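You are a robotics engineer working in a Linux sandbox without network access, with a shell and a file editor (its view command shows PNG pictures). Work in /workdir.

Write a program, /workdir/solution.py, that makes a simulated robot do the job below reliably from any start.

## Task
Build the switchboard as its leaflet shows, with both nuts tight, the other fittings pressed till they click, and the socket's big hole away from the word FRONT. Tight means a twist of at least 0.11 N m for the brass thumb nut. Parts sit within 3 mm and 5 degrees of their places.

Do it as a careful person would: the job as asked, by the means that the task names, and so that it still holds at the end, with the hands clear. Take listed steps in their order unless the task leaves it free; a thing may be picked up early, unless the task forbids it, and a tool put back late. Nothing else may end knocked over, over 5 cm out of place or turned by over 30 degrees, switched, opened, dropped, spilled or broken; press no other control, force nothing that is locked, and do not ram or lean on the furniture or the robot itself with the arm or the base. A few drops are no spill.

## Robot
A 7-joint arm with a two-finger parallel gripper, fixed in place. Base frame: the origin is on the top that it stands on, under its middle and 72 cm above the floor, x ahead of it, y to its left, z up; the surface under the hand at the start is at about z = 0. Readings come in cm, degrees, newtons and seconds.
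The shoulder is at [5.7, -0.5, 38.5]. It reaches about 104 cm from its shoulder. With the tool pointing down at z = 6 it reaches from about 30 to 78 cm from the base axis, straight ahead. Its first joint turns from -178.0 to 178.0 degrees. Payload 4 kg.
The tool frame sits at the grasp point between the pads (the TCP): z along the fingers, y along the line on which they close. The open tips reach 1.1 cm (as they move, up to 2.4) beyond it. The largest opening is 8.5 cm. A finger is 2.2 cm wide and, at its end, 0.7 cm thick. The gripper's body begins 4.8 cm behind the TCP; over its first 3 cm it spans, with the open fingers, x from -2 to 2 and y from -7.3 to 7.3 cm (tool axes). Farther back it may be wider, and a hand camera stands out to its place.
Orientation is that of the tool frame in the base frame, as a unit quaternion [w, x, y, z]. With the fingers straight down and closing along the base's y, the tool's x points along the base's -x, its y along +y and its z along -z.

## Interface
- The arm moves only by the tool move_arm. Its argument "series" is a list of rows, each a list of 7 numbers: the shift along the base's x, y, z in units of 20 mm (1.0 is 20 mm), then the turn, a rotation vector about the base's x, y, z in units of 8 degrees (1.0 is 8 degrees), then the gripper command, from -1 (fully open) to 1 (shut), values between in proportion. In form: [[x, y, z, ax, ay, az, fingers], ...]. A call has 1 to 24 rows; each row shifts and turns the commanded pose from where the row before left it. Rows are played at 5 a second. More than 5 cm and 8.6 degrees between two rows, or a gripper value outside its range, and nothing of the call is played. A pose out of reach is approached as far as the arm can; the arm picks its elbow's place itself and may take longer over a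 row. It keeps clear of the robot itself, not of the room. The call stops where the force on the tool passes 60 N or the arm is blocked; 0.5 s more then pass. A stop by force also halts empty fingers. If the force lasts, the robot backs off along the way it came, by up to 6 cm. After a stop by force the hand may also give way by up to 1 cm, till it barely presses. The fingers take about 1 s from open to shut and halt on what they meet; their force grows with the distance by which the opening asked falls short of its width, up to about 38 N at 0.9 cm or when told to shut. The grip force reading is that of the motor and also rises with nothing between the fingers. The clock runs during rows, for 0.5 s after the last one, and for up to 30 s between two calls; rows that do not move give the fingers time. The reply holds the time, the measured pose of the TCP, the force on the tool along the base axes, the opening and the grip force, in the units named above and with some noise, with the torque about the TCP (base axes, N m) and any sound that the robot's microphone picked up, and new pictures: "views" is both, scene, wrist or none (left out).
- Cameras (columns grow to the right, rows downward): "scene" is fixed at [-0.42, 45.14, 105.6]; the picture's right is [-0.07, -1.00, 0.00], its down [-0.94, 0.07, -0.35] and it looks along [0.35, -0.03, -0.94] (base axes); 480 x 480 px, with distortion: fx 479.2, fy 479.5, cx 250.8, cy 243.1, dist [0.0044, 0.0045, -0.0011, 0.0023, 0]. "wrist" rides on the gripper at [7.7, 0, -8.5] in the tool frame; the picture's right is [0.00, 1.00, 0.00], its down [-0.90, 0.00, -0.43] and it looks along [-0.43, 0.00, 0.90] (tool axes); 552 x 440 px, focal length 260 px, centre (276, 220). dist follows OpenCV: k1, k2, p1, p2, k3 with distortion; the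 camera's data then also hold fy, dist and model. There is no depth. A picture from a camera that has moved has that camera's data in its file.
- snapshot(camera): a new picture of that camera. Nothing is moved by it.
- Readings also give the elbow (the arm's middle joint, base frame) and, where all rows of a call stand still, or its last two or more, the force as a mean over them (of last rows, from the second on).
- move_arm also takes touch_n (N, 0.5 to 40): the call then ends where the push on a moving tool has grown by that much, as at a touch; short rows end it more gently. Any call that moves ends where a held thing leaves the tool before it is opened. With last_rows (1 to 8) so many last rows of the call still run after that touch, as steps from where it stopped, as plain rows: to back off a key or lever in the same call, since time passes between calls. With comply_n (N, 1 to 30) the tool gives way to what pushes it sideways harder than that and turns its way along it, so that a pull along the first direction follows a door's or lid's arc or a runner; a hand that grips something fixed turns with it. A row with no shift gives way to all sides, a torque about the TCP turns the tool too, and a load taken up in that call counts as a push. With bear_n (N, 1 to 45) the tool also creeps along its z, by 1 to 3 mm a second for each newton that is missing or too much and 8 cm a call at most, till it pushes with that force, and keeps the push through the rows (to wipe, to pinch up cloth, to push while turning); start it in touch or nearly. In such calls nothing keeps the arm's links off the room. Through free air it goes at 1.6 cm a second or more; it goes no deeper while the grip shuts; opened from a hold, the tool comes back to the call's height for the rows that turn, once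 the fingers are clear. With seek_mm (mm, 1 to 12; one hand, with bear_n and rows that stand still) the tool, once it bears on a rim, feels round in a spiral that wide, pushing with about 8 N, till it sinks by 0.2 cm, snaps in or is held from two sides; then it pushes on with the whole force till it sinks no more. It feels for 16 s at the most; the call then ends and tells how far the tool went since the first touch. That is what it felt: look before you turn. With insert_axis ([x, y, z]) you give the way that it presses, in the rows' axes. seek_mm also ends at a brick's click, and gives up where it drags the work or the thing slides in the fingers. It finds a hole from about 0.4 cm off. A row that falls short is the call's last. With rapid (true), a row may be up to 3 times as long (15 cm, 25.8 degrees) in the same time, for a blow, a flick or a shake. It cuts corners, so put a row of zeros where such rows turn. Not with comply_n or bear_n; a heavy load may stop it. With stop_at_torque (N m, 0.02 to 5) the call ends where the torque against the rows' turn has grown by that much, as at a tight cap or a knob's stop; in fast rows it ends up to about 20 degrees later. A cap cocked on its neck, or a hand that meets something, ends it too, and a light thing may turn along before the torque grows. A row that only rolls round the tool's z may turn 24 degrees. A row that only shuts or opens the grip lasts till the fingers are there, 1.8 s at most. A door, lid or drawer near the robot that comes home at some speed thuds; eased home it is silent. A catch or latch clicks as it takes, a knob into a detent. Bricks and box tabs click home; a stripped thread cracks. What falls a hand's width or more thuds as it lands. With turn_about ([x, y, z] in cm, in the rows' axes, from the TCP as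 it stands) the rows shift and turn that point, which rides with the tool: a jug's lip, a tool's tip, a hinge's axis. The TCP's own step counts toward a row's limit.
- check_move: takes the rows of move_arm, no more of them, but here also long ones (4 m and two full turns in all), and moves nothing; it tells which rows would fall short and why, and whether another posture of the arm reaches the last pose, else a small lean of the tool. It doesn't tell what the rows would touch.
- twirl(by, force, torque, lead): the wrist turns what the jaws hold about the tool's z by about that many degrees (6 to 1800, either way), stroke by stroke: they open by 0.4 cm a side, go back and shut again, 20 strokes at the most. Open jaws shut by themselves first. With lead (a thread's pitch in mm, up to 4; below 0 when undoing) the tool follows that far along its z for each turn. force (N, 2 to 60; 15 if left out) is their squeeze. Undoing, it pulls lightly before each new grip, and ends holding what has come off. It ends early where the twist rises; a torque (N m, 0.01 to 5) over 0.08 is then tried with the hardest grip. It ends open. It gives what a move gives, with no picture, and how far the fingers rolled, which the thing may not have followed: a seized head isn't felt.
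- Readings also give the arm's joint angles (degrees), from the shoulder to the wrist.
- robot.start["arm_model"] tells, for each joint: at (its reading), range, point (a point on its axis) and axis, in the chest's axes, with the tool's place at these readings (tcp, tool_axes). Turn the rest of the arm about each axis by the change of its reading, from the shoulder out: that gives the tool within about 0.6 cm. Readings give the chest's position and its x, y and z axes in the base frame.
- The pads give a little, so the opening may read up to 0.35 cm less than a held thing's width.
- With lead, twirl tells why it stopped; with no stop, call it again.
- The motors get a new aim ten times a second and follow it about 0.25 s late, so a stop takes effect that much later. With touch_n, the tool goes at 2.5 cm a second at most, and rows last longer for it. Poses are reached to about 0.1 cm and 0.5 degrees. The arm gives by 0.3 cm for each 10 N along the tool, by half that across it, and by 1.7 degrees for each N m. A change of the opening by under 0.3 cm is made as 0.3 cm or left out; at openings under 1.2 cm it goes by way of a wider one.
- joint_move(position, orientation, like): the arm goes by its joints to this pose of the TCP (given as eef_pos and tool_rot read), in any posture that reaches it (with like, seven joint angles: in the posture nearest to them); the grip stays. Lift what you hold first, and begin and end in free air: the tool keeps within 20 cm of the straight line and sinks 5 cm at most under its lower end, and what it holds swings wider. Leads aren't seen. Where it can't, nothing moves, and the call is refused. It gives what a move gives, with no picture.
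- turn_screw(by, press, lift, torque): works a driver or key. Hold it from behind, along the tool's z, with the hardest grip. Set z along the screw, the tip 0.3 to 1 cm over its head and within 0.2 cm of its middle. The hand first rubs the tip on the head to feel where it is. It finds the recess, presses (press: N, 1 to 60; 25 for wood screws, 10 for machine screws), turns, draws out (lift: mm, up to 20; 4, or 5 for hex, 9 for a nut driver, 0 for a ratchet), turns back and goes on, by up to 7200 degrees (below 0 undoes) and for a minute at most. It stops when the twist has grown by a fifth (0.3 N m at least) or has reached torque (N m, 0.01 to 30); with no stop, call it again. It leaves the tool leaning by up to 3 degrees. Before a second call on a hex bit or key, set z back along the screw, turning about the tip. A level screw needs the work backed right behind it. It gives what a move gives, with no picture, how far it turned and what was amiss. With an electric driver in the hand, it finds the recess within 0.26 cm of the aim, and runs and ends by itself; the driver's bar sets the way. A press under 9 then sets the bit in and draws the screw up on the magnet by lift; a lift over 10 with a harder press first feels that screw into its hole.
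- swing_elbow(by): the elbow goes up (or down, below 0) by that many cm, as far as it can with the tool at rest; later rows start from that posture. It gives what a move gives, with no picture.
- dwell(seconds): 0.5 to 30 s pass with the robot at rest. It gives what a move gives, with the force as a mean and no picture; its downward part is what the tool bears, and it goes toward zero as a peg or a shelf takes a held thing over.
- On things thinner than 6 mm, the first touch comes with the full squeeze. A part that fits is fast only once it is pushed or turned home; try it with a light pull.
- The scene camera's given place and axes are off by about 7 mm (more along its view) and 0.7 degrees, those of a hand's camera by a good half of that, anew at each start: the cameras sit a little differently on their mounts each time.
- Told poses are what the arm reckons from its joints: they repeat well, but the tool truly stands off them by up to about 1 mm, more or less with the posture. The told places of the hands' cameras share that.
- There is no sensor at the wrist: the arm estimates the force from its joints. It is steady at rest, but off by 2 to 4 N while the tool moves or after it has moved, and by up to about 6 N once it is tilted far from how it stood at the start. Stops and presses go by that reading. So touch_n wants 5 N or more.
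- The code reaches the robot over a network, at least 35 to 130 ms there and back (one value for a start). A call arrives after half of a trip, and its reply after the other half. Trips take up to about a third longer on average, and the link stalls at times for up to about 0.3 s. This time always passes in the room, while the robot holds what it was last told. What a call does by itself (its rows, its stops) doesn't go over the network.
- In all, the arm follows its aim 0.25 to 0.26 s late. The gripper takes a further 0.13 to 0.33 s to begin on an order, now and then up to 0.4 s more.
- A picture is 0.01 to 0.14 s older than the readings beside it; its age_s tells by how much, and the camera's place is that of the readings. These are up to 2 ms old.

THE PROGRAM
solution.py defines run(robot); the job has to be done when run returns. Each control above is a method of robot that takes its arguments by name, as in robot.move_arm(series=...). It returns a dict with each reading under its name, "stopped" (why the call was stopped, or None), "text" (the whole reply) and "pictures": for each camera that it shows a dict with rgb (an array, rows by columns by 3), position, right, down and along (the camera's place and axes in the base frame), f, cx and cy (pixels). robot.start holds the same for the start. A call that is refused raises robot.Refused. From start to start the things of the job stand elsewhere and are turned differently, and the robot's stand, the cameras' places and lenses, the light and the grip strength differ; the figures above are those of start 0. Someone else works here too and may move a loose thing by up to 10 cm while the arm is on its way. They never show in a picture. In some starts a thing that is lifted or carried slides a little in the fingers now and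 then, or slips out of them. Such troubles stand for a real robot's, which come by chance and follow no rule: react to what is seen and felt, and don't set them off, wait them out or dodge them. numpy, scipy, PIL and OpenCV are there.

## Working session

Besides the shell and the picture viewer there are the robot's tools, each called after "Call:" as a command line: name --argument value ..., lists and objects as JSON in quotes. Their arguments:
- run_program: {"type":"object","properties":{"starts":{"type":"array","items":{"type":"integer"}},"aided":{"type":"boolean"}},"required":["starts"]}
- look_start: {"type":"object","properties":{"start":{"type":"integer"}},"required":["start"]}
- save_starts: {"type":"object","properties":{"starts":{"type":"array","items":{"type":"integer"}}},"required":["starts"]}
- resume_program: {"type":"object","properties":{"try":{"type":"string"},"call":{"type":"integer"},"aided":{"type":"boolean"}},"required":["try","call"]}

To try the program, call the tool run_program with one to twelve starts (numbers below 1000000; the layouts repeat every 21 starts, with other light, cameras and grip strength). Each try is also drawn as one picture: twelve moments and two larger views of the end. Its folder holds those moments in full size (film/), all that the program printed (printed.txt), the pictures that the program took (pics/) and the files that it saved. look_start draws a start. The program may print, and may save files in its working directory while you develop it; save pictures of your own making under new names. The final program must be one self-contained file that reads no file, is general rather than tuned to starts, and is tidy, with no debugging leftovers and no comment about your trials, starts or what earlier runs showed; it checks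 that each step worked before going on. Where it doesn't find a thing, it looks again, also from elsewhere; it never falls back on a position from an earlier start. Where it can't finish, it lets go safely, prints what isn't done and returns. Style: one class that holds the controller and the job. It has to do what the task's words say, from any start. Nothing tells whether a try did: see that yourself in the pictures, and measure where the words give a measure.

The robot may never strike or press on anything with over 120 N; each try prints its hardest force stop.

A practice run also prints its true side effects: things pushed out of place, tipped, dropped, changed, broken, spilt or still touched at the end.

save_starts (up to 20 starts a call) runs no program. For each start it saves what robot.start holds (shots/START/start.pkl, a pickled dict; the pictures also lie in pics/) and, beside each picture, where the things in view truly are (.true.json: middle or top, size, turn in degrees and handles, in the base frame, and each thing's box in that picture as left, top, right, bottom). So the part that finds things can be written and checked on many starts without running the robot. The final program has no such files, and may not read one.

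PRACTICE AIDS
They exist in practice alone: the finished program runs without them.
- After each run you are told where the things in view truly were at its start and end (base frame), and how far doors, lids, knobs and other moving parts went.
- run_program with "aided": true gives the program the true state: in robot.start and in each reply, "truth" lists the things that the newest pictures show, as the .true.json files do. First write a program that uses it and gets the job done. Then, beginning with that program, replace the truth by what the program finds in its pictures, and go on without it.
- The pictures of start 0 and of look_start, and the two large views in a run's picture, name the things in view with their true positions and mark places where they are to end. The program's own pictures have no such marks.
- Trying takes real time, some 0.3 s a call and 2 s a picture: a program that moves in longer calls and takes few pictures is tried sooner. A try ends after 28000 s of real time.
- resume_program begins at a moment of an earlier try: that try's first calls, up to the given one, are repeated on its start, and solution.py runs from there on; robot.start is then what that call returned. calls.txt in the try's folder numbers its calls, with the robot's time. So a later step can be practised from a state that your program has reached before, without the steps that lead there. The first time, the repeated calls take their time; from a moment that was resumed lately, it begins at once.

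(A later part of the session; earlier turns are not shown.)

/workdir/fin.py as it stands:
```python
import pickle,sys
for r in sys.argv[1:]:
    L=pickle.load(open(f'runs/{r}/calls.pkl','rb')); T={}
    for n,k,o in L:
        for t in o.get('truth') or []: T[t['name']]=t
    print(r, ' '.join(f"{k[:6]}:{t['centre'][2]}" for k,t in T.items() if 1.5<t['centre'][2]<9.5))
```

Call:
run_program --starts '[116,117,118,119,120,121,122,123,124,125,126,127]' --aided true

```text
start 116: the program ran to its end; ended at 1028 s after 378 calls; force stops 0; side effects: none; picture: runs/031_start116/film.png
truly, at the start (base frame, cm): switchboard base middle [30.2, 35.1, 3.7], turned -87.0 degrees; grid frame middle [19.8, 33.9, 0.4], turned -93.0 degrees; terminal block middle [11.3, 54.0, 0.8], turned -177.0 degrees; brass thumb nut middle [22.5, 54.9, 0.5], turned 176.0 degrees; brass thumb nut middle [13.2, 22.7, 0.5], turned -95.0 degrees; rocker module middle [16.5, 61.0, 1.1], turned 0.0 degrees; rocker module middle [13.8, 73.8, 1.1], turned -80.0 degrees; rocker module middle [32.9, 13.9, 1.1], turned 44.0 degrees; fan regulator module middle [42.5, 75.8, 2.3], turned 60.0 degrees; red indicator module middle [48.6, 10.1, 1.1], turned 71.0 degrees; socket module middle [39.6, 62.1, 1.8], turned -49.0 degrees; black charger module middle [31.9, 59.0, 1.1], turned -100.0 degrees; cover plate middle [40.9, 32.7, 0.7], turned -92.0 degrees; regulator knob middle [13.0, 37.9, 0.8], turned 105.0 degrees; switchboard leaflet middle [57.5, 46.4, 13.3], turned -90.0 degrees
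truly, at the end (base frame, cm): switchboard base middle [30.1, 35.1, 3.7], turned -88.0 degrees; grid frame middle [30.1, 35.1, 6.0], turned -87.0 degrees; rocker module middle [29.8, 42.1, 6.2], turned -87.0 degrees; rocker module middle [29.9, 39.8, 6.2], turned -88.0 degrees; rocker module middle [29.7, 44.5, 6.2], turned 93.0 degrees; fan regulator module middle [30.0, 36.3, 6.5], turned 93.0 degrees; red indicator module middle [30.2, 32.7, 6.1], turned -88.0 degrees; socket module middle [30.4, 29.2, 6.0], turned -88.0 degrees; black charger module middle [30.5, 25.7, 6.0], turned -88.0 degrees; cover plate middle [30.1, 35.1, 7.1], turned -87.0 degrees; regulator knob middle [30.0, 36.3, 8.6], turned 74.0 degrees; switchboard leaflet middle [57.5, 46.4, 13.3], turned -90.0 degrees; steel thumb nut middle [28.8, 3.5, 0.5], turned -90.0 degrees; steel thumb nut middle [34.8, 3.5, 0.5], turned -90.0 degrees
The switchboard is built.
t 1027.7 calls 378

start 117: the program ran to its end; ended at 1053 s after 374 calls; force stops 0; side effects: none; picture: runs/031_start117/film.png
truly, at the start (base frame, cm): switchboard base middle [30.5, 3.7, 3.7], turned -88.0 degrees; grid frame middle [20.5, 6.1, 0.4], turned -94.0 degrees; terminal block middle [17.5, 28.2, 0.8], turned 5.0 degrees; brass thumb nut middle [30.5, 24.4, 0.5], turned -90.0 degrees; brass thumb nut middle [16.8, -15.3, 0.5], turned -99.0 degrees; rocker module middle [19.9, 35.5, 1.1], turned -63.0 degrees; rocker module middle [35.4, 47.7, 1.1], turned 108.0 degrees; rocker module middle [39.6, -17.6, 1.1], turned -158.0 degrees; fan regulator module middle [8.3, 34.9, 2.3], turned -111.0 degrees; socket module middle [51.0, 39.3, 1.8], turned 127.0 degrees; black charger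 module middle [45.7, 50.3, 1.1], turned 111.0 degrees; cover plate middle [40.2, 6.9, 0.7], turned -89.0 degrees; regulator knob middle [25.2, 23.9, 0.8], turned -62.0 degrees; switchboard leaflet middle [56.3, 5.9, 13.3], turned -92.0 degrees
truly, at the end (base frame, cm): switchboard base middle [30.7, 3.9, 3.7], turned -88.0 degrees; grid frame middle [30.6, 3.9, 6.0], turned -87.0 degrees; rocker module middle [30.3, 10.9, 6.2], turned -88.0 degrees; rocker module middle [30.4, 8.6, 6.2], turned 92.0 degrees; rocker module middle [30.2, 13.3, 6.2], turned -87.0 degrees; fan regulator module middle [30.6, 5.1, 6.5], turned -87.0 degrees; red indicator module middle [30.7, 1.6, 6.1], turned -87.0 degrees; socket module middle [30.9, -2.0, 6.0], turned -88.0 degrees; black charger module middle [31.0, -5.5, 6.0], turned 93.0 degrees; cover plate middle [30.6, 3.9, 7.1], turned -88.0 degrees; regulator knob middle [30.6, 5.1, 8.6], turned -122.0 degrees; switchboard leaflet middle [56.3, 5.9, 13.3], turned -92.0 degrees
The switchboard is built.
t 1053.4 calls 374

start 118: the program ran to its end; ended at 1045 s after 371 calls; force stops 0; side effects: none; picture: runs/031_start118/film.png
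truly, at the start (base frame, cm): switchboard base middle [27.8, 32.0, 3.7], turned -82.0 degrees; grid frame middle [8.1, 41.2, 0.4], turned 53.0 degrees; terminal block middle [40.9, 63.1, 0.8], turned 12.0 degrees; brass thumb nut middle [25.7, 52.1, 0.5], turned -108.0 degrees; brass thumb nut middle [16.1, 18.7, 0.5], turned -57.0 degrees; rocker module middle [23.9, 58.2, 1.1], turned 28.0 degrees; rocker module middle [31.3, 54.4, 1.1], turned -85.0 degrees; rocker module middle [48.6, 7.3, 1.1], turned -121.0 degrees; fan regulator module middle [40.1, 50.9, 2.3], turned -107.0 degrees; red indicator module middle [32.9, 4.8, 1.1], turned 113.0 degrees; socket module middle [20.3, 69.9, 1.8], turned 101.0 degrees; black charger module middle [25.1, 76.7, 1.1], turned 1.0 degrees; cover plate middle [40.3, 31.5, 0.7], turned -88.0 degrees; regulator knob middle [51.1, 69.1, 0.8], turned 124.0 degrees; switchboard leaflet middle [56.3, 38.0, 13.3], turned -88.0 degrees; steel thumb nut middle [34.8, -1.5, 0.5], turned -90.0 degrees
truly, at the end (base frame, cm): switchboard base middle [27.7, 32.0, 3.7], turned -82.0 degrees; grid frame middle [27.7, 32.0, 6.0], turned -82.0 degrees; rocker module middle [27.0, 36.6, 6.2], turned -81.0 degrees; rocker module middle [26.7, 38.9, 6.2], turned -82.0 degrees; rocker module middle [26.3, 41.3, 6.2], turned -82.0 degrees; fan regulator module middle [27.5, 33.1, 6.5], turned -81.0 degrees; red indicator module middle [28.0, 29.6, 6.1], turned -82.0 degrees; socket module middle [28.5, 26.2, 6.0], turned -82.0 degrees; black charger module middle [29.1, 22.7, 6.0], turned -82.0 degrees; cover plate middle [27.7, 32.0, 7.1], turned -82.0 degrees; regulator knob middle [27.5, 33.1, 8.6], turned 139.0 degrees; switchboard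 leaflet middle [56.1, 39.1, 13.3], turned -89.0 degrees
The switchboard is built.
t 1045.4 calls 371

start 119: the program ran to its end; ended at 1031 s after 365 calls; force stops 0; side effects: none; picture: runs/031_start119/film.png
truly, at the start (base frame, cm): switchboard base middle [26.2, 39.7, 3.7], turned -90.0 degrees; grid frame middle [16.6, 36.2, 0.4], turned -87.0 degrees; terminal block middle [18.4, 65.6, 0.8], turned 55.0 degrees; brass thumb nut middle [18.7, 55.8, 0.5], turned 6.0 degrees; brass thumb nut middle [27.9, 20.3, 0.5], turned 123.0 degrees; rocker module middle [1.6, 52.5, 1.1], turned -5.0 degrees; rocker module middle [2.3, 67.0, 1.1], turned 129.0 degrees; rocker module middle [5.2, 26.9, 1.1], turned 172.0 degrees; fan regulator module middle [30.6, 76.7, 2.3], turned -132.0 degrees; red indicator module middle [32.5, 11.9, 1.1], turned 147.0 degrees; socket module middle [36.3, 56.8, 1.8], turned 67.0 degrees; black charger module middle [29.4, 65.3, 1.1], turned 77.0 degrees; cover plate middle [35.9, 35.5, 0.7], turned -90.0 degrees; regulator knob middle [46.8, 68.5, 0.8], turned 61.0 degrees
truly, at the end (base frame, cm): switchboard base middle [26.2, 39.6, 3.7], turned -90.0 degrees; grid frame middle [26.2, 39.6, 6.0], turned -89.0 degrees; rocker module middle [26.2, 46.6, 6.2], turned -89.0 degrees; rocker module middle [26.2, 44.3, 6.2], turned 90.0 degrees; rocker module middle [26.1, 49.0, 6.2], turned -89.0 degrees; fan regulator module middle [26.2, 40.8, 6.5], turned -89.0 degrees; red indicator module middle [26.3, 37.2, 6.1], turned -89.0 degrees; socket module middle [26.3, 33.7, 6.0], turned -89.0 degrees; black charger module middle [26.3, 30.2, 6.0], turned -90.0 degrees; cover plate middle [26.2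, 39.6, 7.1], turned -89.0 degrees; regulator knob middle [26.2, 40.8, 8.6], turned -176.0 degrees; switchboard leaflet middle [51.5, 40.9, 13.3], turned -93.0 degrees; steel thumb nut middle [29.8, 3.5, 0.5], turned -90.0 degrees
The switchboard is built.
t 1030.9 calls 365

start 120: the program ran to its end; ended at 1155 s after 426 calls; force stops 0; side effects: none; picture: runs/031_start120/film.png
truly, at the start (base frame, cm): switchboard base middle [31.1, 37.4, 3.7], turned -89.0 degrees; grid frame middle [17.5, 41.7, 0.4], turned -96.0 degrees; terminal block middle [38.1, 68.0, 0.8], turned -56.0 degrees; brass thumb nut middle [17.6, 61.8, 0.5], turned -116.0 degrees; brass thumb nut middle [20.0, 23.5, 0.5], turned 90.0 degrees; rocker module middle [40.5, 59.1, 1.1], turned 160.0 degrees; rocker module middle [24.1, 67.1, 1.1], turned 143.0 degrees; rocker module middle [44.9, 11.0, 1.1], turned 177.0 degrees; fan regulator module middle [35.4, 77.1, 2.3], turned -24.0 degrees; red indicator module middle [35.3, 14.0, 1.1], turned 16.0 degrees; socket module middle [18.2, 75.2, 1.8], turned 83.0 degrees; black charger module middle [43.5, 81.7, 1.1], turned 127.0 degrees; cover plate middle [40.8, 40.0, 0.7], turned -90.0 degrees; regulator knob middle [34.2, 57.8, 0.8], turned 11.0 degrees; switchboard leaflet middle [57.0, 46.3, 13.3], turned -92.0 degrees
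truly, at the end (base frame, cm): switchboard base middle [31.4, 36.9, 3.7], turned -90.0 degrees; grid frame middle [31.3, 36.9, 6.0], turned -90.0 degrees; rocker module middle [31.3, 46.3, 6.2], turned -90.0 degrees; rocker module middle [31.3, 44.0, 6.2], turned 90.0 degrees; rocker module middle [31.3, 41.6, 6.2], turned -90.0 degrees; fan regulator module middle [31.3, 38.1, 6.5], turned -90.0 degrees; red indicator module middle [31.3, 34.6, 6.1], turned 90.0 degrees; socket module middle [31.4, 31.0, 6.0], turned -89.0 degrees; black charger module middle [31.4, 27.5, 6.0], turned 90.0 degrees; cover plate middle [31.3, 36.9, 7.1], turned -90.0 degrees; regulator knob middle [31.3, 38.1, 8.6], turned -16.0 degrees; switchboard leaflet middle [57.0, 46.3, 13.3], turned -92.0 degrees; steel thumb nut middle [28.8, 8.5, 0.5], turned -90.0 degrees; steel thumb nut middle [34.8, 8.5, 0.5], turned -90.0 degrees; shaft sleeve middle [30.8, 2.5, 1.7], turned -90.0 degrees; dust washer middle [22.3, 3.5, 0.6], turned -90.0 degrees
Setback: the word FRONT is not in sight.
The switchboard is built.
t 1155.2 calls 426

start 121: the program ran to its end; ended at 1068 s after 379 calls; force stops 0; side effects: none; picture: runs/031_start121/film.png
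truly, at the start (base frame, cm): switchboard base middle [30.5, 44.1, 3.7], turned -94.0 degrees; grid frame middle [20.0, 47.2, 0.4], turned -87.0 degrees; terminal block middle [40.8, 74.5, 0.8], turned 43.0 degrees; brass thumb nut middle [12.0, 61.3, 0.5], turned -107.0 degrees; brass thumb nut middle [11.1, 30.8, 0.5], turned -56.0 degrees; rocker module middle [29.9, 85.4, 1.1], turned -32.0 degrees; rocker module middle [13.6, 70.2, 1.1], turned 175.0 degrees; rocker module middle [35.5, 22.5, 1.1], turned -21.0 degrees; fan regulator module middle [40.6, 83.4, 2.3], turned 179.0 degrees; red indicator module middle [50.6, 27.2, 1.1], turned 163.0 degrees; socket module middle [7.1, 48.5, 1.8], turned 53.0 degrees; black charger module middle [20.2, 76.7, 1.1], turned -4.0 degrees; cover plate middle [40.8, 44.5, 0.7], turned -92.0 degrees; regulator knob middle [39.5, 62.6, 0.8], turned 34.0 degrees
truly, at the end (base frame, cm): switchboard base middle [30.4, 44.1, 3.7], turned -95.0 degrees; grid frame middle [30.5, 44.2, 6.0], turned -94.0 degrees; rocker module middle [30.8, 48.8, 6.2], turned -94.0 degrees; rocker module middle [31.0, 51.2, 6.2], turned -94.0 degrees; rocker module middle [31.2, 53.5, 6.2], turned -94.0 degrees; fan regulator module middle [30.5, 45.3, 6.5], turned -94.0 degrees; red indicator module middle [30.3, 41.8, 6.1], turned -94.0 degrees; socket module middle [30.0, 38.3, 6.0], turned -94.0 degrees; black charger module middle [29.8, 34.8, 6.0], turned -94.0 degrees; cover plate middle [30.5, 44.2, 7.1], turned -94.0 degrees; regulator knob middle [30.5, 45.3, 8.6], turned 31.0 degrees; steel thumb nut middle [28.8, 13.5, 0.5], turned -90.0 degrees; steel thumb nut middle [34.8, 13.5, 0.5], turned -90.0 degrees; shaft sleeve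 middle [30.8, 7.5, 1.7], turned -90.0 degrees; dust washer middle [22.3, 8.5, 0.6], turned -90.0 degrees; ball top middle [38.8, 7.8, 1.6], turned -90.0 degrees
The switchboard is built.
t 1067.9 calls 379

start 122: the program ran to its end; ended at 1021 s after 358 calls; force stops 0; side effects: none; picture: runs/031_start122/film.png
truly, at the start (base frame, cm): switchboard base middle [30.9, -26.9, 3.7], turned -180.0 degrees; grid frame middle [26.6, -13.2, 0.4], turned 176.0 degrees; terminal block middle [54.1, -37.1, 0.8], turned -94.0 degrees; brass thumb nut middle [46.6, -12.7, 0.5], turned -56.0 degrees; brass thumb nut middle [4.4, -20.5, 0.5], turned -177.0 degrees; rocker module middle [74.1, -30.9, 1.1], turned -40.0 degrees; rocker module middle [61.4, -15.5, 1.1], turned 10.0 degrees; rocker module middle [7.0, -47.6, 1.1], turned 123.0 degrees; fan regulator module middle [65.3, -29.2, 2.3], turned -97.0 degrees; red indicator module middle [4.2, -26.3, 1.1], turned -129.0 degrees; socket module middle [66.8, -40.7, 1.8], turned 125.0 degrees; black charger module middle [57.6, -27.5, 1.1], turned 75.0 degrees; cover plate middle [31.9, -37.3, 0.7], turned -179.0 degrees; regulator knob middle [50.8, -27.5, 0.8], turned 143.0 degrees; steel thumb nut middle [-1.5, -29.8, 0.5], turned 180.0 degrees; ball top middle [-7.2, -33.8, 1.6], turned 180.0 degrees
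truly, at the end (base frame, cm): switchboard base middle [30.9, -26.9, 3.7], turned -180.0 degrees; grid frame middle [30.9, -26.9, 6.0], turned -180.0 degrees; rocker module middle [35.6, -26.8, 6.2], turned -180.0 degrees; rocker module middle [37.9, -26.8, 6.2], turned 0.0 degrees; rocker module middle [40.3, -26.8, 6.2], turned -179.0 degrees; fan regulator module middle [32.1, -26.9, 6.5], turned -180.0 degrees; red indicator module middle [28.5, -26.9, 6.1], turned 0.0 degrees; socket module middle [25.0, -26.9, 6.0], turned -180.0 degrees; black charger module middle [21.5, -26.9, 6.0], turned -180.0 degrees; cover plate middle [30.9, -26.9, 7.1], turned -180.0 degrees; regulator knob middle [32.1, -26.9, 8.6], turned 112.0 degrees; switchboard leaflet middle [39.0, -52.3, 13.3], turned -179.0 degrees
The switchboard is built.
t 1021.1 calls 358

start 123: the program ran to its end; ended at 1174 s after 444 calls; force stops 0; side effects: none; picture: runs/031_start123/film.png
truly, at the start (base frame, cm): switchboard base middle [25.5, 38.4, 3.7], turned -88.0 degrees; grid frame middle [11.7, 35.4, 0.4], turned -82.0 degrees; terminal block middle [23.4, 79.2, 0.8], turned 104.0 degrees; brass thumb nut middle [13.6, 63.5, 0.5], turned -75.0 degrees; brass thumb nut middle [14.5, 15.7, 0.5], turned -112.0 degrees; rocker module middle [36.2, 55.6, 1.1], turned 144.0 degrees; rocker module middle [37.5, 64.7, 1.1], turned 100.0 degrees; rocker module middle [41.4, 14.1, 1.1], turned 27.0 degrees; fan regulator module middle [11.3, 56.2, 2.3], turned -145.0 degrees; red indicator module middle [30.2, 10.7, 1.1], turned 27.0 degrees; socket module middle [36.4, 81.3, 1.8], turned -23.0 degrees; black charger module middle [30.7, 67.1, 1.1], turned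 -154.0 degrees; cover plate middle [36.1, 33.0, 0.7], turned -94.0 degrees; regulator knob middle [26.2, 60.1, 0.8], turned -39.0 degrees
truly, at the end (base frame, cm): switchboard base middle [25.5, 38.4, 3.7], turned -88.0 degrees; grid frame middle [25.5, 38.3, 6.0], turned -88.0 degrees; rocker module middle [25.2, 47.7, 6.2], turned -88.0 degrees; rocker module middle [25.3, 45.4, 6.2], turned -88.0 degrees; rocker module middle [25.4, 43.0, 6.2], turned 92.0 degrees; fan regulator module middle [25.5, 39.5, 6.5], turned -88.0 degrees; red indicator module middle [25.6, 36.0, 6.1], turned 92.0 degrees; socket module middle [25.8, 32.5, 6.0], turned -88.0 degrees; black charger module middle [25.9, 29.0, 6.0], turned -88.0 degrees; cover plate middle [25.5, 38.3, 7.1], turned -88.0 degrees; regulator knob middle [25.5, 39.5, 8.6], turned -67.0 degrees; switchboard leaflet middle [51.9, 42.0, 13.3], turned -90.0 degrees; steel thumb nut middle [23.8, 3.5, 0.5], turned -90.0 degrees; steel thumb nut middle [29.8, 3.5, 0.5], turned -90.0 degrees
The switchboard is built.
t 1173.5 calls 444

start 124: the program ran to its end; ended at 1501 s after 542 calls; force stops 0; side effects: none; picture: runs/031_start124/film.png
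truly, at the start (base frame, cm): switchboard base middle [30.3, 35.0, 3.7], turned -90.0 degrees; grid frame middle [8.6, 40.4, 0.4], turned 94.0 degrees; terminal block middle [42.3, 76.3, 0.8], turned -31.0 degrees; brass thumb nut middle [20.3, 42.5, 0.5], turned 108.0 degrees; brass thumb nut middle [19.4, 20.9, 0.5], turned 139.0 degrees; rocker module middle [7.0, 60.0, 1.1], turned 30.0 degrees; rocker module middle [18.0, 51.1, 1.1], turned -23.0 degrees; rocker module middle [28.5, 9.6, 1.1], turned 54.0 degrees; fan regulator module middle [51.0, 72.9, 2.3], turned -165.0 degrees; red indicator module middle [35.8, 12.0, 1.1], turned 11.0 degrees; socket module middle [39.4, 53.6, 1.8], turned 128.0 degrees; black charger module middle [23.7, 60.9, 1.1], turned -25.0 degrees; cover plate middle [39.3, 32.6, 0.7], turned 91.0 degrees; regulator knob middle [19.6, 36.4, 0.8], turned 95.0 degrees; switchboard leaflet middle [57.4, 46.1, 13.3], turned -89.0 degrees; steel thumb nut middle [28.8, 3.5, 0.5], turned -90.0 degrees
truly, at the end (base frame, cm): switchboard base middle [30.1, 35.0, 3.7], turned -90.0 degrees; grid frame middle [30.1, 35.0, 6.0], turned -90.0 degrees; rocker module middle [30.1, 39.7, 6.2], turned -90.0 degrees; rocker module middle [30.1, 42.0, 6.2], turned -90.0 degrees; rocker module middle [30.1, 44.4, 6.2], turned -90.0 degrees; fan regulator module middle [30.1, 36.1, 6.5], turned -90.0 degrees; red indicator module middle [30.1, 32.6, 6.1], turned 90.0 degrees; socket module middle [30.1, 29.1, 6.0], turned -90.0 degrees; black charger module middle [30.1, 25.6, 6.0], turned -90.0 degrees; cover plate middle [30.1, 35.0, 7.1], turned 90.0 degrees; regulator knob middle [30.1, 36.1, 8.6], turned 70.0 degrees; switchboard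 leaflet middle [57.4, 46.1, 13.3], turned -89.0 degrees; steel thumb nut middle [28.8, 3.5, 0.5], turned -90.0 degrees; steel thumb nut middle [34.8, 3.5, 0.5], turned -90.0 degrees
Setback: the terminal slipped out of the fingers.
Setback: the rocker slipped out of the fingers.
Setback: there is no place to set the indicator down.
Setback: the indicator slipped out of the fingers.
The switchboard is built.
t 1500.6 calls 542

start 125: the program ran to its end; ended at 1032 s after 365 calls; force stops 0; side effects: none; picture: runs/031_start125/film.png
truly, at the start (base frame, cm): switchboard base middle [28.8, 27.5, 3.7], turned -90.0 degrees; grid frame middle [20.3, 25.0, 0.4], turned -90.0 degrees; terminal block middle [24.5, 51.8, 0.8], turned -86.0 degrees; brass thumb nut middle [31.4, 47.7, 0.5], turned 57.0 degrees; brass thumb nut middle [32.8, 2.4, 0.5], turned -102.0 degrees; rocker module middle [42.3, 63.0, 1.1], turned 87.0 degrees; rocker module middle [31.5, 54.7, 1.1], turned 59.0 degrees; rocker module middle [13.6, 31.5, 1.1], turned 167.0 degrees; fan regulator module middle [8.7, 45.4, 2.3], turned 69.0 degrees; red indicator module middle [53.1, 0.6, 1.1], turned -1.0 degrees; socket module middle [51.7, 61.6, 1.8], turned 122.0 degrees; black charger module middle [26.5, 69.5, 1.1], turned 81.0 degrees; cover plate middle [40.3, 24.6, 0.7], turned -89.0 degrees; regulator knob middle [41.1, 53.1, 0.8], turned -53.0 degrees; switchboard leaflet middle [56.5, 31.7, 13.3], turned -86.0 degrees
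truly, at the end (base frame, cm): switchboard base middle [28.8, 27.5, 3.7], turned -90.0 degrees; grid frame middle [28.8, 27.6, 6.0], turned -90.0 degrees; rocker module middle [28.8, 32.3, 6.2], turned 90.0 degrees; rocker module middle [28.8, 34.6, 6.2], turned -90.0 degrees; rocker module middle [28.8, 37.0, 6.2], turned -90.0 degrees; fan regulator module middle [28.8, 28.7, 6.5], turned 90.0 degrees; red indicator module middle [28.8, 25.2, 6.1], turned -90.0 degrees; socket module middle [28.8, 21.7, 6.0], turned -90.0 degrees; black charger module middle [28.8, 18.2, 6.0], turned 90.0 degrees; cover plate middle [28.8, 27.6, 7.1], turned -90.0 degrees; regulator knob middle [28.8, 28.7, 8.6], turned -54.0 degrees; switchboard leaflet middle [56.5, 31.7, 13.3], turned -86.0 degrees
Setback: the rocker slipped out of the fingers.
The switchboard is built.
t 1032.4 calls 365

start 126: the program ran to its end; ended at 1051 s after 370 calls; force stops 0; side effects: none; picture: runs/031_start126/film.png
truly, at the start (base frame, cm): switchboard base middle [29.6, 35.3, 3.7], turned -88.0 degrees; grid frame middle [20.1, 32.2, 0.4], turned -90.0 degrees; terminal block middle [27.1, 70.2, 0.8], turned -75.0 degrees; brass thumb nut middle [36.0, 64.8, 0.5], turned -4.0 degrees; brass thumb nut middle [21.4, 11.8, 0.5], turned -52.0 degrees; rocker module middle [21.6, 56.6, 1.1], turned -92.0 degrees; rocker module middle [52.7, 77.3, 1.1], turned -58.0 degrees; rocker module middle [38.2, 12.5, 1.1], turned -80.0 degrees; red indicator module middle [52.8, 8.8, 1.1], turned 133.0 degrees; socket module middle [23.9, 79.8, 1.8], turned 77.0 degrees; black charger module middle [39.7, 59.4, 1.1], turned 55.0 degrees; cover plate middle [40.1,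 31.5, 0.7], turned -90.0 degrees; switchboard leaflet middle [57.0, 45.8, 13.3], turned -88.0 degrees
truly, at the end (base frame, cm): switchboard base middle [29.5, 35.3, 3.7], turned -88.0 degrees; grid frame middle [29.5, 35.3, 6.0], turned -88.0 degrees; rocker module middle [29.3, 42.3, 6.2], turned -88.0 degrees; rocker module middle [29.4, 40.0, 6.2], turned 92.0 degrees; rocker module middle [29.2, 44.7, 6.2], turned -88.0 degrees; fan regulator module middle [29.5, 36.5, 6.5], turned 92.0 degrees; red indicator module middle [29.6, 32.9, 6.1], turned -88.0 degrees; socket module middle [29.7, 29.4, 6.0], turned -88.0 degrees; black charger module middle [29.8, 25.9, 6.0], turned -88.0 degrees; cover plate middle [29.5, 35.3, 7.1], turned -88.0 degrees; regulator knob middle [29.5, 36.5, 8.6], turned -163.0 degrees; switchboard leaflet middle [57.0, 45.8, 13.3], turned -88.0 degrees; steel thumb nut middle [28.8, 3.5, 0.5], turned -90.0 degrees; steel thumb nut middle [34.8, 3.5, 0.5], turned -90.0 degrees
The switchboard is built.
t 1051.4 calls 370

start 127: the program ran to its end; ended at 1025 s after 369 calls; force stops 0; side effects: none; picture: runs/031_start127/film.png
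truly, at the start (base frame, cm): switchboard base middle [31.2, 30.1, 3.7], turned -88.0 degrees; grid frame middle [18.8, 30.1, 0.4], turned -99.0 degrees; terminal block middle [35.2, 50.9, 0.8], turned -46.0 degrees; brass thumb nut middle [19.1, 47.8, 0.5], turned 103.0 degrees; rocker module middle [14.1, 62.2, 1.1], turned 131.0 degrees; rocker module middle [26.2, 50.7, 1.1], turned -45.0 degrees; rocker module middle [23.5, 6.4, 1.1], turned 26.0 degrees; fan regulator module middle [44.6, 68.6, 2.3], turned 3.0 degrees; red indicator module middle [44.3, 10.2, 1.1], turned 114.0 degrees; socket module middle [28.2, 60.4, 1.8], turned -177.0 degrees; black charger module middle [17.1, 71.0, 1.1], turned -7.0 degrees; cover plate middle [40.8, 30.0, 0.7], turned -90.0 degrees; regulator knob middle [31.4, 77.4, 0.8], turned -52.0 degrees; switchboard leaflet middle [56.0, 37.2, 13.3], turned -91.0 degrees; steel thumb nut middle [34.8, -1.5, 0.5], turned -90.0 degrees; ball top middle [38.8, -7.2, 1.6], turned -90.0 degrees
truly, at the end (base frame, cm): switchboard base middle [31.1, 30.2, 3.7], turned -88.0 degrees; grid frame middle [31.2, 30.2, 6.0], turned -87.0 degrees; rocker module middle [31.0, 34.9, 6.2], turned 93.0 degrees; rocker module middle [30.9, 37.2, 6.2], turned -87.0 degrees; rocker module middle [30.7, 39.6, 6.2], turned 93.0 degrees; fan regulator module middle [31.1, 31.4, 6.5], turned 93.0 degrees; red indicator module middle [31.3, 27.8, 6.1], turned -87.0 degrees; socket module middle [31.4, 24.3, 6.0], turned -87.0 degrees; black charger module middle [31.6, 20.8, 6.0], turned -87.0 degrees; cover plate middle [31.2, 30.2, 7.1], turned -87.0 degrees; regulator knob middle [31.1, 31.4, 8.6], turned -78.0 degrees; switchboard leaflet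 middle [56.0, 37.2, 13.3], turned -91.0 degrees; steel thumb nut middle [34.8, -1.5, 0.5], turned -90.0 degrees; steel thumb nut middle [28.8, -1.5, 0.5], turned -90.0 degrees
The switchboard is built.
t 1025.2 calls 369
```

```bash
cd /workdir; python3 fin.py runs/031_start*; head -40 runs/031_start120/trace.txt | cut -c1-220
```

```text
#9 t22 calibrate([8], (5, 4, 3, 2)) -> None [-0.    0.44  0.18] [-0.32 -0.14 -0.01]
#11 t29 travel() -> True P[33.98 35.72 14.49][0. 0. 8.] q[ 54  40   3 104  -4  36  12] 
#13 t34 travel() -> True P[24.04 39.8  14.5 ][   0.    0. -156.] q[  94   45   44  109  -44   45 -115] 
#13 t34 follow_assembly([2]) -> True base[30.99 37.25  3.7 ] y91.2 up1.00 ag0.70 tr0.99
  #14 swing q[  82   40   24  108  -26   37 -131]
#16 t38 travel() -> True P[22.09 39.77 14.5 ][   0.    0. -158.] q[  84   39   24  110  -26   36 -133] 
#18 t44 travel() -> True P[36.04 35.77 14.5 ][ 0.  0. 10.] q[ 38  42 -18 101  19  39  -7] 
#18 t44 follow_assembly([2]) -> True base[31.01 37.26  3.7 ] y91.2 up1.00 ag0.70 tr0.99
#20 t47 travel() -> True P[38.05 35.83 14.5 ][ 0.  0. 12.] q[ 37  44 -18  98  19  41  -5] 
#22 t51 travel() -> True P[16.37 34.2  12.38][ -18.    9. -118.] q[ 106   43   26  118    2   32 -117] 
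#22 t51 follow_assembly([2]) -> True base[30.93 37.34  3.7 ] y91.2 up1.00 ag0.73 tr0.99
#31 t77 calibrate([8], (5, 4, 3, 2)) -> None [0.03 0.4  0.17] [-0.41 -0.15 -0.  ]
#33 t84 travel() -> True P[37.81 34.67 14.49][ 0.  0. 43.] q[ 25  47 -35 100  37  45  11] 
  #34 swing q[ 41  42 -10 101  10  38  34]
#37 t93 travel() -> True P[24.03 39.77 14.49][   0.    0. -156.] q[  91   43   39  109  -40   43 -118] 
#37 t93 follow_assembly([2]) -> True base[31.01 37.33  3.7 ] y91.2 up1.00 ag0.70 tr1.23
#37 t93 calibrate([10], (4, 3, 2, 2)) -> None [0.04 0.39 0.12] [-0.31 -0.11  0.03]
#37 t93 take_stock([8], [31.   37.28  3.69], 65) -> None 
    grid[17.45 41.61  0.39] y-96.2 up1.00 ag0.75 tr1.11
    cover[40.76 39.86  0.63] y90.0 up1.00 ag0.73 tr1.18
    charger[43.49 81.54  1.09] y-51.6 up0.05 ag0.51 tr1.05
    nut[17.54 61.71  0.45] y0.1 up1.00 ag0.48 tr1.05
    socket[18.15 75.07  1.8 ] y82.6 up1.00 ag0.57 tr1.05
    rocker[35.26 13.86  1.1 ] y-163.7 up0.05 ag0.58 tr1.04
    knob[34.08 57.65  0.75] y-0.6 up1.00 ag0.61 tr1.03
    rocker[40.4  58.95  1.1 ] y-20.0 up0.05 ag0.55 tr1.02
    terminal[38.07 67.88  0.75] y123.2 up1.00 ag0.52 tr1.00
    rocker[24.03 66.99  1.1 ] y-37.1 up0.05 ag0.53 tr0.98
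    nut[19.86 23.42  0.45] y0.1 up1.00 ag0.49 tr0.98
    rocker[44.76 10.8   1.1 ] y-3.5 up0.05 ag0.58 tr0.91
    regulator[35.31 76.97  2.35] y155.8 up1.00 ag0.44 tr0.90
    hint knob[34.66  8.2   0.75] y1.1 up1.00 ag0.30 tr0.73
    hint knob[28.76  8.25  0.75] y6.9 up1.00 ag0.28 tr0.62
    hint charger[22.38  3.44  1.09] y-148.2 up0.05 ag0.24 tr0.42
    hint regulator[48.52 27.59  2.35] y-3.8 up1.00 ag0.25 tr0.37
===== ('terminal', 0) t=92.9
#37 t93 plan_grasp() -> grasp[ 67.  71.   3.  -4.  -7. -33.] fin1 p8 sk0 w5.4 c8 
  #38 swing q[  74   39   12  108  -13   35 -143]
#40 t110 travel() -> True P[37.06 67.23  9.8 ][ -4.  -7. -34.] q[ 64  75 -14  33  20  67 -40] 
#40 t110 recognise() -> terminal[38.05 67.87  0.75] y123.5 up1.00 ag0.76 tr1.30 Traceback (most recent call last):
  File "/workdir/fin.py", line 3, in <module>
    L=pickle.load(open(f'runs/{r}/calls.pkl','rb')); T={}
                  ~~~~^^^^^^^^^^^^^^^^^^^^^^^^^^^^
FileNotFoundError: [Errno 2] No such file or directory: 'runs/runs/031_start116/calls.pkl'
```

```bash
cd /workdir; grep -n "===" runs/031_start124/trace.txt | cut -c1-150; grep -n "===" runs/031_start123/trace.txt | cut -c1-150; cat tracer.py
```

```text
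24:===== ('terminal', 0) t=37.8
83:===== ('grid', 0) t=134.3
98:===== ('nut', -12.4) t=164.9
119:===== ('nut', 12.4) t=374.8
139:===== ('rocker', -9.4) t=592.4
179:===== ('rocker', -7.050000000000001) t=684.4
207:===== ('rocker', -4.7) t=748.3
263:===== ('regulator', -1.175) t=845.7
291:===== ('indicator', 2.35) t=912.3
428:===== ('socket', 5.875) t=1281.5
447:===== ('charger', 9.4) t=1325.1
474:===== ('cover', 0) t=1393.4
500:===== ('knob', -1.175) t=1467.7
35:===== ('terminal', 0) t=37.7
78:===== ('grid', 0) t=95.7
103:===== ('nut', -12.4) t=120.6
154:===== ('nut', 12.4) t=351.6
189:===== ('rocker', -9.4) t=568.0
286:===== ('rocker', -7.050000000000001) t=708.7
350:===== ('rocker', -4.7) t=798.1
439:===== ('regulator', -1.175) t=919.0
467:===== ('indicator', 2.35) t=951.6
494:===== ('socket', 5.875) t=979.4
538:===== ('charger', 9.4) t=1033.5
599:===== ('cover', 0) t=1112.0
627:===== ('knob', -1.175) t=1142.5

# ----- development tracing (not part of the final program)
import pickle as _pickle, time as _time, traceback as _tb
np.set_printoptions(precision=2, suppress=True, linewidth=200)
_STD = ('t:', 'eef_pos', 'tool_rot', 'ft_force', 'mean force', 'moment', 'grip_width', 'finger_force', 'joint', 'elbow', 'chest', 'truth')
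def _d(v):
    if isinstance(v, SimpleNamespace) and hasattr(v, 'kind'):
        R = v.pose[:3, :3]
        return f"{v.kind}{middle_of(v)} y{bearing(R[:, 0]) if abs(R[2, 2]) > .7 else bearing(R[:, 2]):.1f} up{R[2, 2]:.2f} ag{v.agreement:.2f} tr{v.trust:.2f}"
    if isinstance(v, SimpleNamespace) and hasattr(v, 'skew'):
        return f"grasp{polar(v.tool[None])[0].round(0)} fin{int(v.final)} p{v.pitch} sk{v.skew} w{v.width:.1f} c{v.cost:.0f}"
    if isinstance(v, np.ndarray) and v.shape == (4, 4): return f"P{v[:3, 3]}{polar(v[None])[0, 3:].round(0)}"
    if isinstance(v, SimpleNamespace): return 'pic'
    if isinstance(v, list): return f'[{len(v)}]'
    return str(v)
class _Robot:
    def __init__(s, robot, out):
        s.r, s.start, s.Refused, s.n, s.out, s.log = robot, robot.start, robot.Refused, 0, out, []
    def __getattr__(s, name):
        def f(**k):
            o = getattr(s.r, name)(**k); s.n += 1
            s.log.append((name, k, {a: ({c: {d: e for d, e in p.items() if d != 'rgb'} for c, p in b.items()} if a == 'pictures' else b) for a, b in o.items()}))
            extra = ' | '.join(l for l in o['text'].split('\n') if not l.startswith(_STD))
            if name == 'check_move':
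                if 'every row' not in extra: s.out(f'  #{s.n} check {extra[:230]}')
            elif name == 'swing_elbow': s.out(f"  #{s.n} swing q{np.round(o['joint angles']).astype(int)}")
            elif extra or set(k) - {'series', 'views'}:
                s.out(f"  #{s.n} {name[:5]} {dict((a, b) for a, b in k.items() if a in ('touch_n', 'seek_mm'))} z{o['eef_pos'][2]} F{o['ft_force']} w{o['grip_width']} {extra.replace('the commanded pose now lies on the row', '')[:200]}")
            return o
        return f
class Traced(SwitchboardBuilder):
    def __init__(s, robot):
        s.lines = []; s.depth = 0
        super().__init__(_Robot(robot, s.say))
    def say(s, text): s.lines.append(text)
    def dump(s):
        open('trace.txt', 'w').write('\n'.join(s.lines) + '\n'); _pickle.dump(s.robot.log, open('calls.pkl', 'wb'))
def _wrap(name, extra=None):
    inner = getattr(SwitchboardBuilder, name)
    def f(s, *a, **k):
        if name == 'plan_grasp' and s.held: return inner(s, *a, **k)
        if name == 'complete' and not a[2]: s.say(f'===== {a[:2]} t={s.reply["t"]}')
        try: r = inner(s, *a, **k)
        except RuntimeError as e:
            if not hasattr(e, 'told'): s.say(f'!! #{s.robot.n} t{s.reply["t"]:.0f} {name}: {e}'); e.told = 1
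            raise
        s.say(f'#{s.robot.n} t{s.reply["t"]:.0f} {name}({", ".join(map(_d, a)) if name not in ("plan_grasp", "take", "insert", "press_home", "recognise", "travel") else ""}) -> {_d(r)} {extra(s, *a) if extra else ""}')
        if name == 'complete': s.dump()
        return r
    setattr(Traced, name, f)
def _hold(s, *a):
    h = s.grasp.hold; return f'{h[:3, 3]} rot{np.degrees(h[:3, 2] * [1, 1, 0])}'
for _n, _e in dict(complete=None, plan_grasp=None, recognise=None, take=lambda s, *a: f"w{s.reply['grip_width']} " + (_hold(s) if s.held else ''),
                   plan_set_down=None, search=None, find_assembly=None, tighten=None, press_home=None,
                   settle=lambda s, g: f'err{(s.tool - g)[:3, 3]}{turn_between(g, s.tool)}',
                   insert=lambda s, k, seat: f'left{(s.tool - seat)[:3, 3]}', press=None,
                   measure_hold=lambda s, *a: _hold(s) + f' {_d(s.held)}',
                   follow_assembly=lambda s, *a: _d(s.base) + (' ' + _d(s.grid) if s.grid else ''),
                   calibrate=lambda s, *a: f'{s.lens[:3, 3]} {turn_between(np.eye(4), s.lens)}',
                   take_stock=lambda s, *a: '\n    ' + '\n    '.join([_d(p) for p in s.loose] + ['hint ' + _d(p) for p in s.hints[:6]])).items():
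    _wrap(_n, _e)
ATTEMPTS = 5
def run(robot):
    b = Traced(robot); _pickle.dump(robot.start, open('start.pkl', 'wb'))
    b.steps = [s for s in b.steps if not ONLY or s[0] in ONLY]
    if ONLY:
        b.missing = lambda kind: sum(st[0] in family_of(kind) for st in b.steps + [s for s in LEAFLET if s[0] not in ONLY]) - sum(p.kind in family_of(kind) for p in b.loose)
    try: b.build()
    except Exception: print(_tb.format_exc()[-1500:]); b.say(_tb.format_exc())
    print('t', b.reply['t'], 'calls', b.robot.n); b.dump()
_pc, _why = posture_cost, []
def posture_cost(joints, path, distances):
    c = _pc(joints, path, distances)
    if c >= 50:
        A, P = postures(joints, path); E = np.array([P[:, 2] + (P[:, 4] - P[:, 2]) * k for k in (0, .25, .5)]); r = np.minimum(room_at(E, distances, []), E[..., 2]).min(0) - 6
        _why.append(f'c{c:.0f} max{np.abs(A).max(0).astype(int)} end{A[-1].astype(int)} room{r.min():.0f}@{r.argmin()}/{len(r)} elbow{P[r.argmin(), 2].round()}')
    return c
SwitchboardBuilder.routes.__globals__['posture_cost'] = posture_cost
def _tr(s, *a):
    r = f"{_d(a[0])} q{np.round(s.reply['joint angles']).astype(int)} {_why[0] if _why else ''}"; _why.clear(); return r
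_wrap('travel', _tr); _wrap('unwind', lambda s: f"q{np.round(s.reply['joint angles']).astype(int)}")
```

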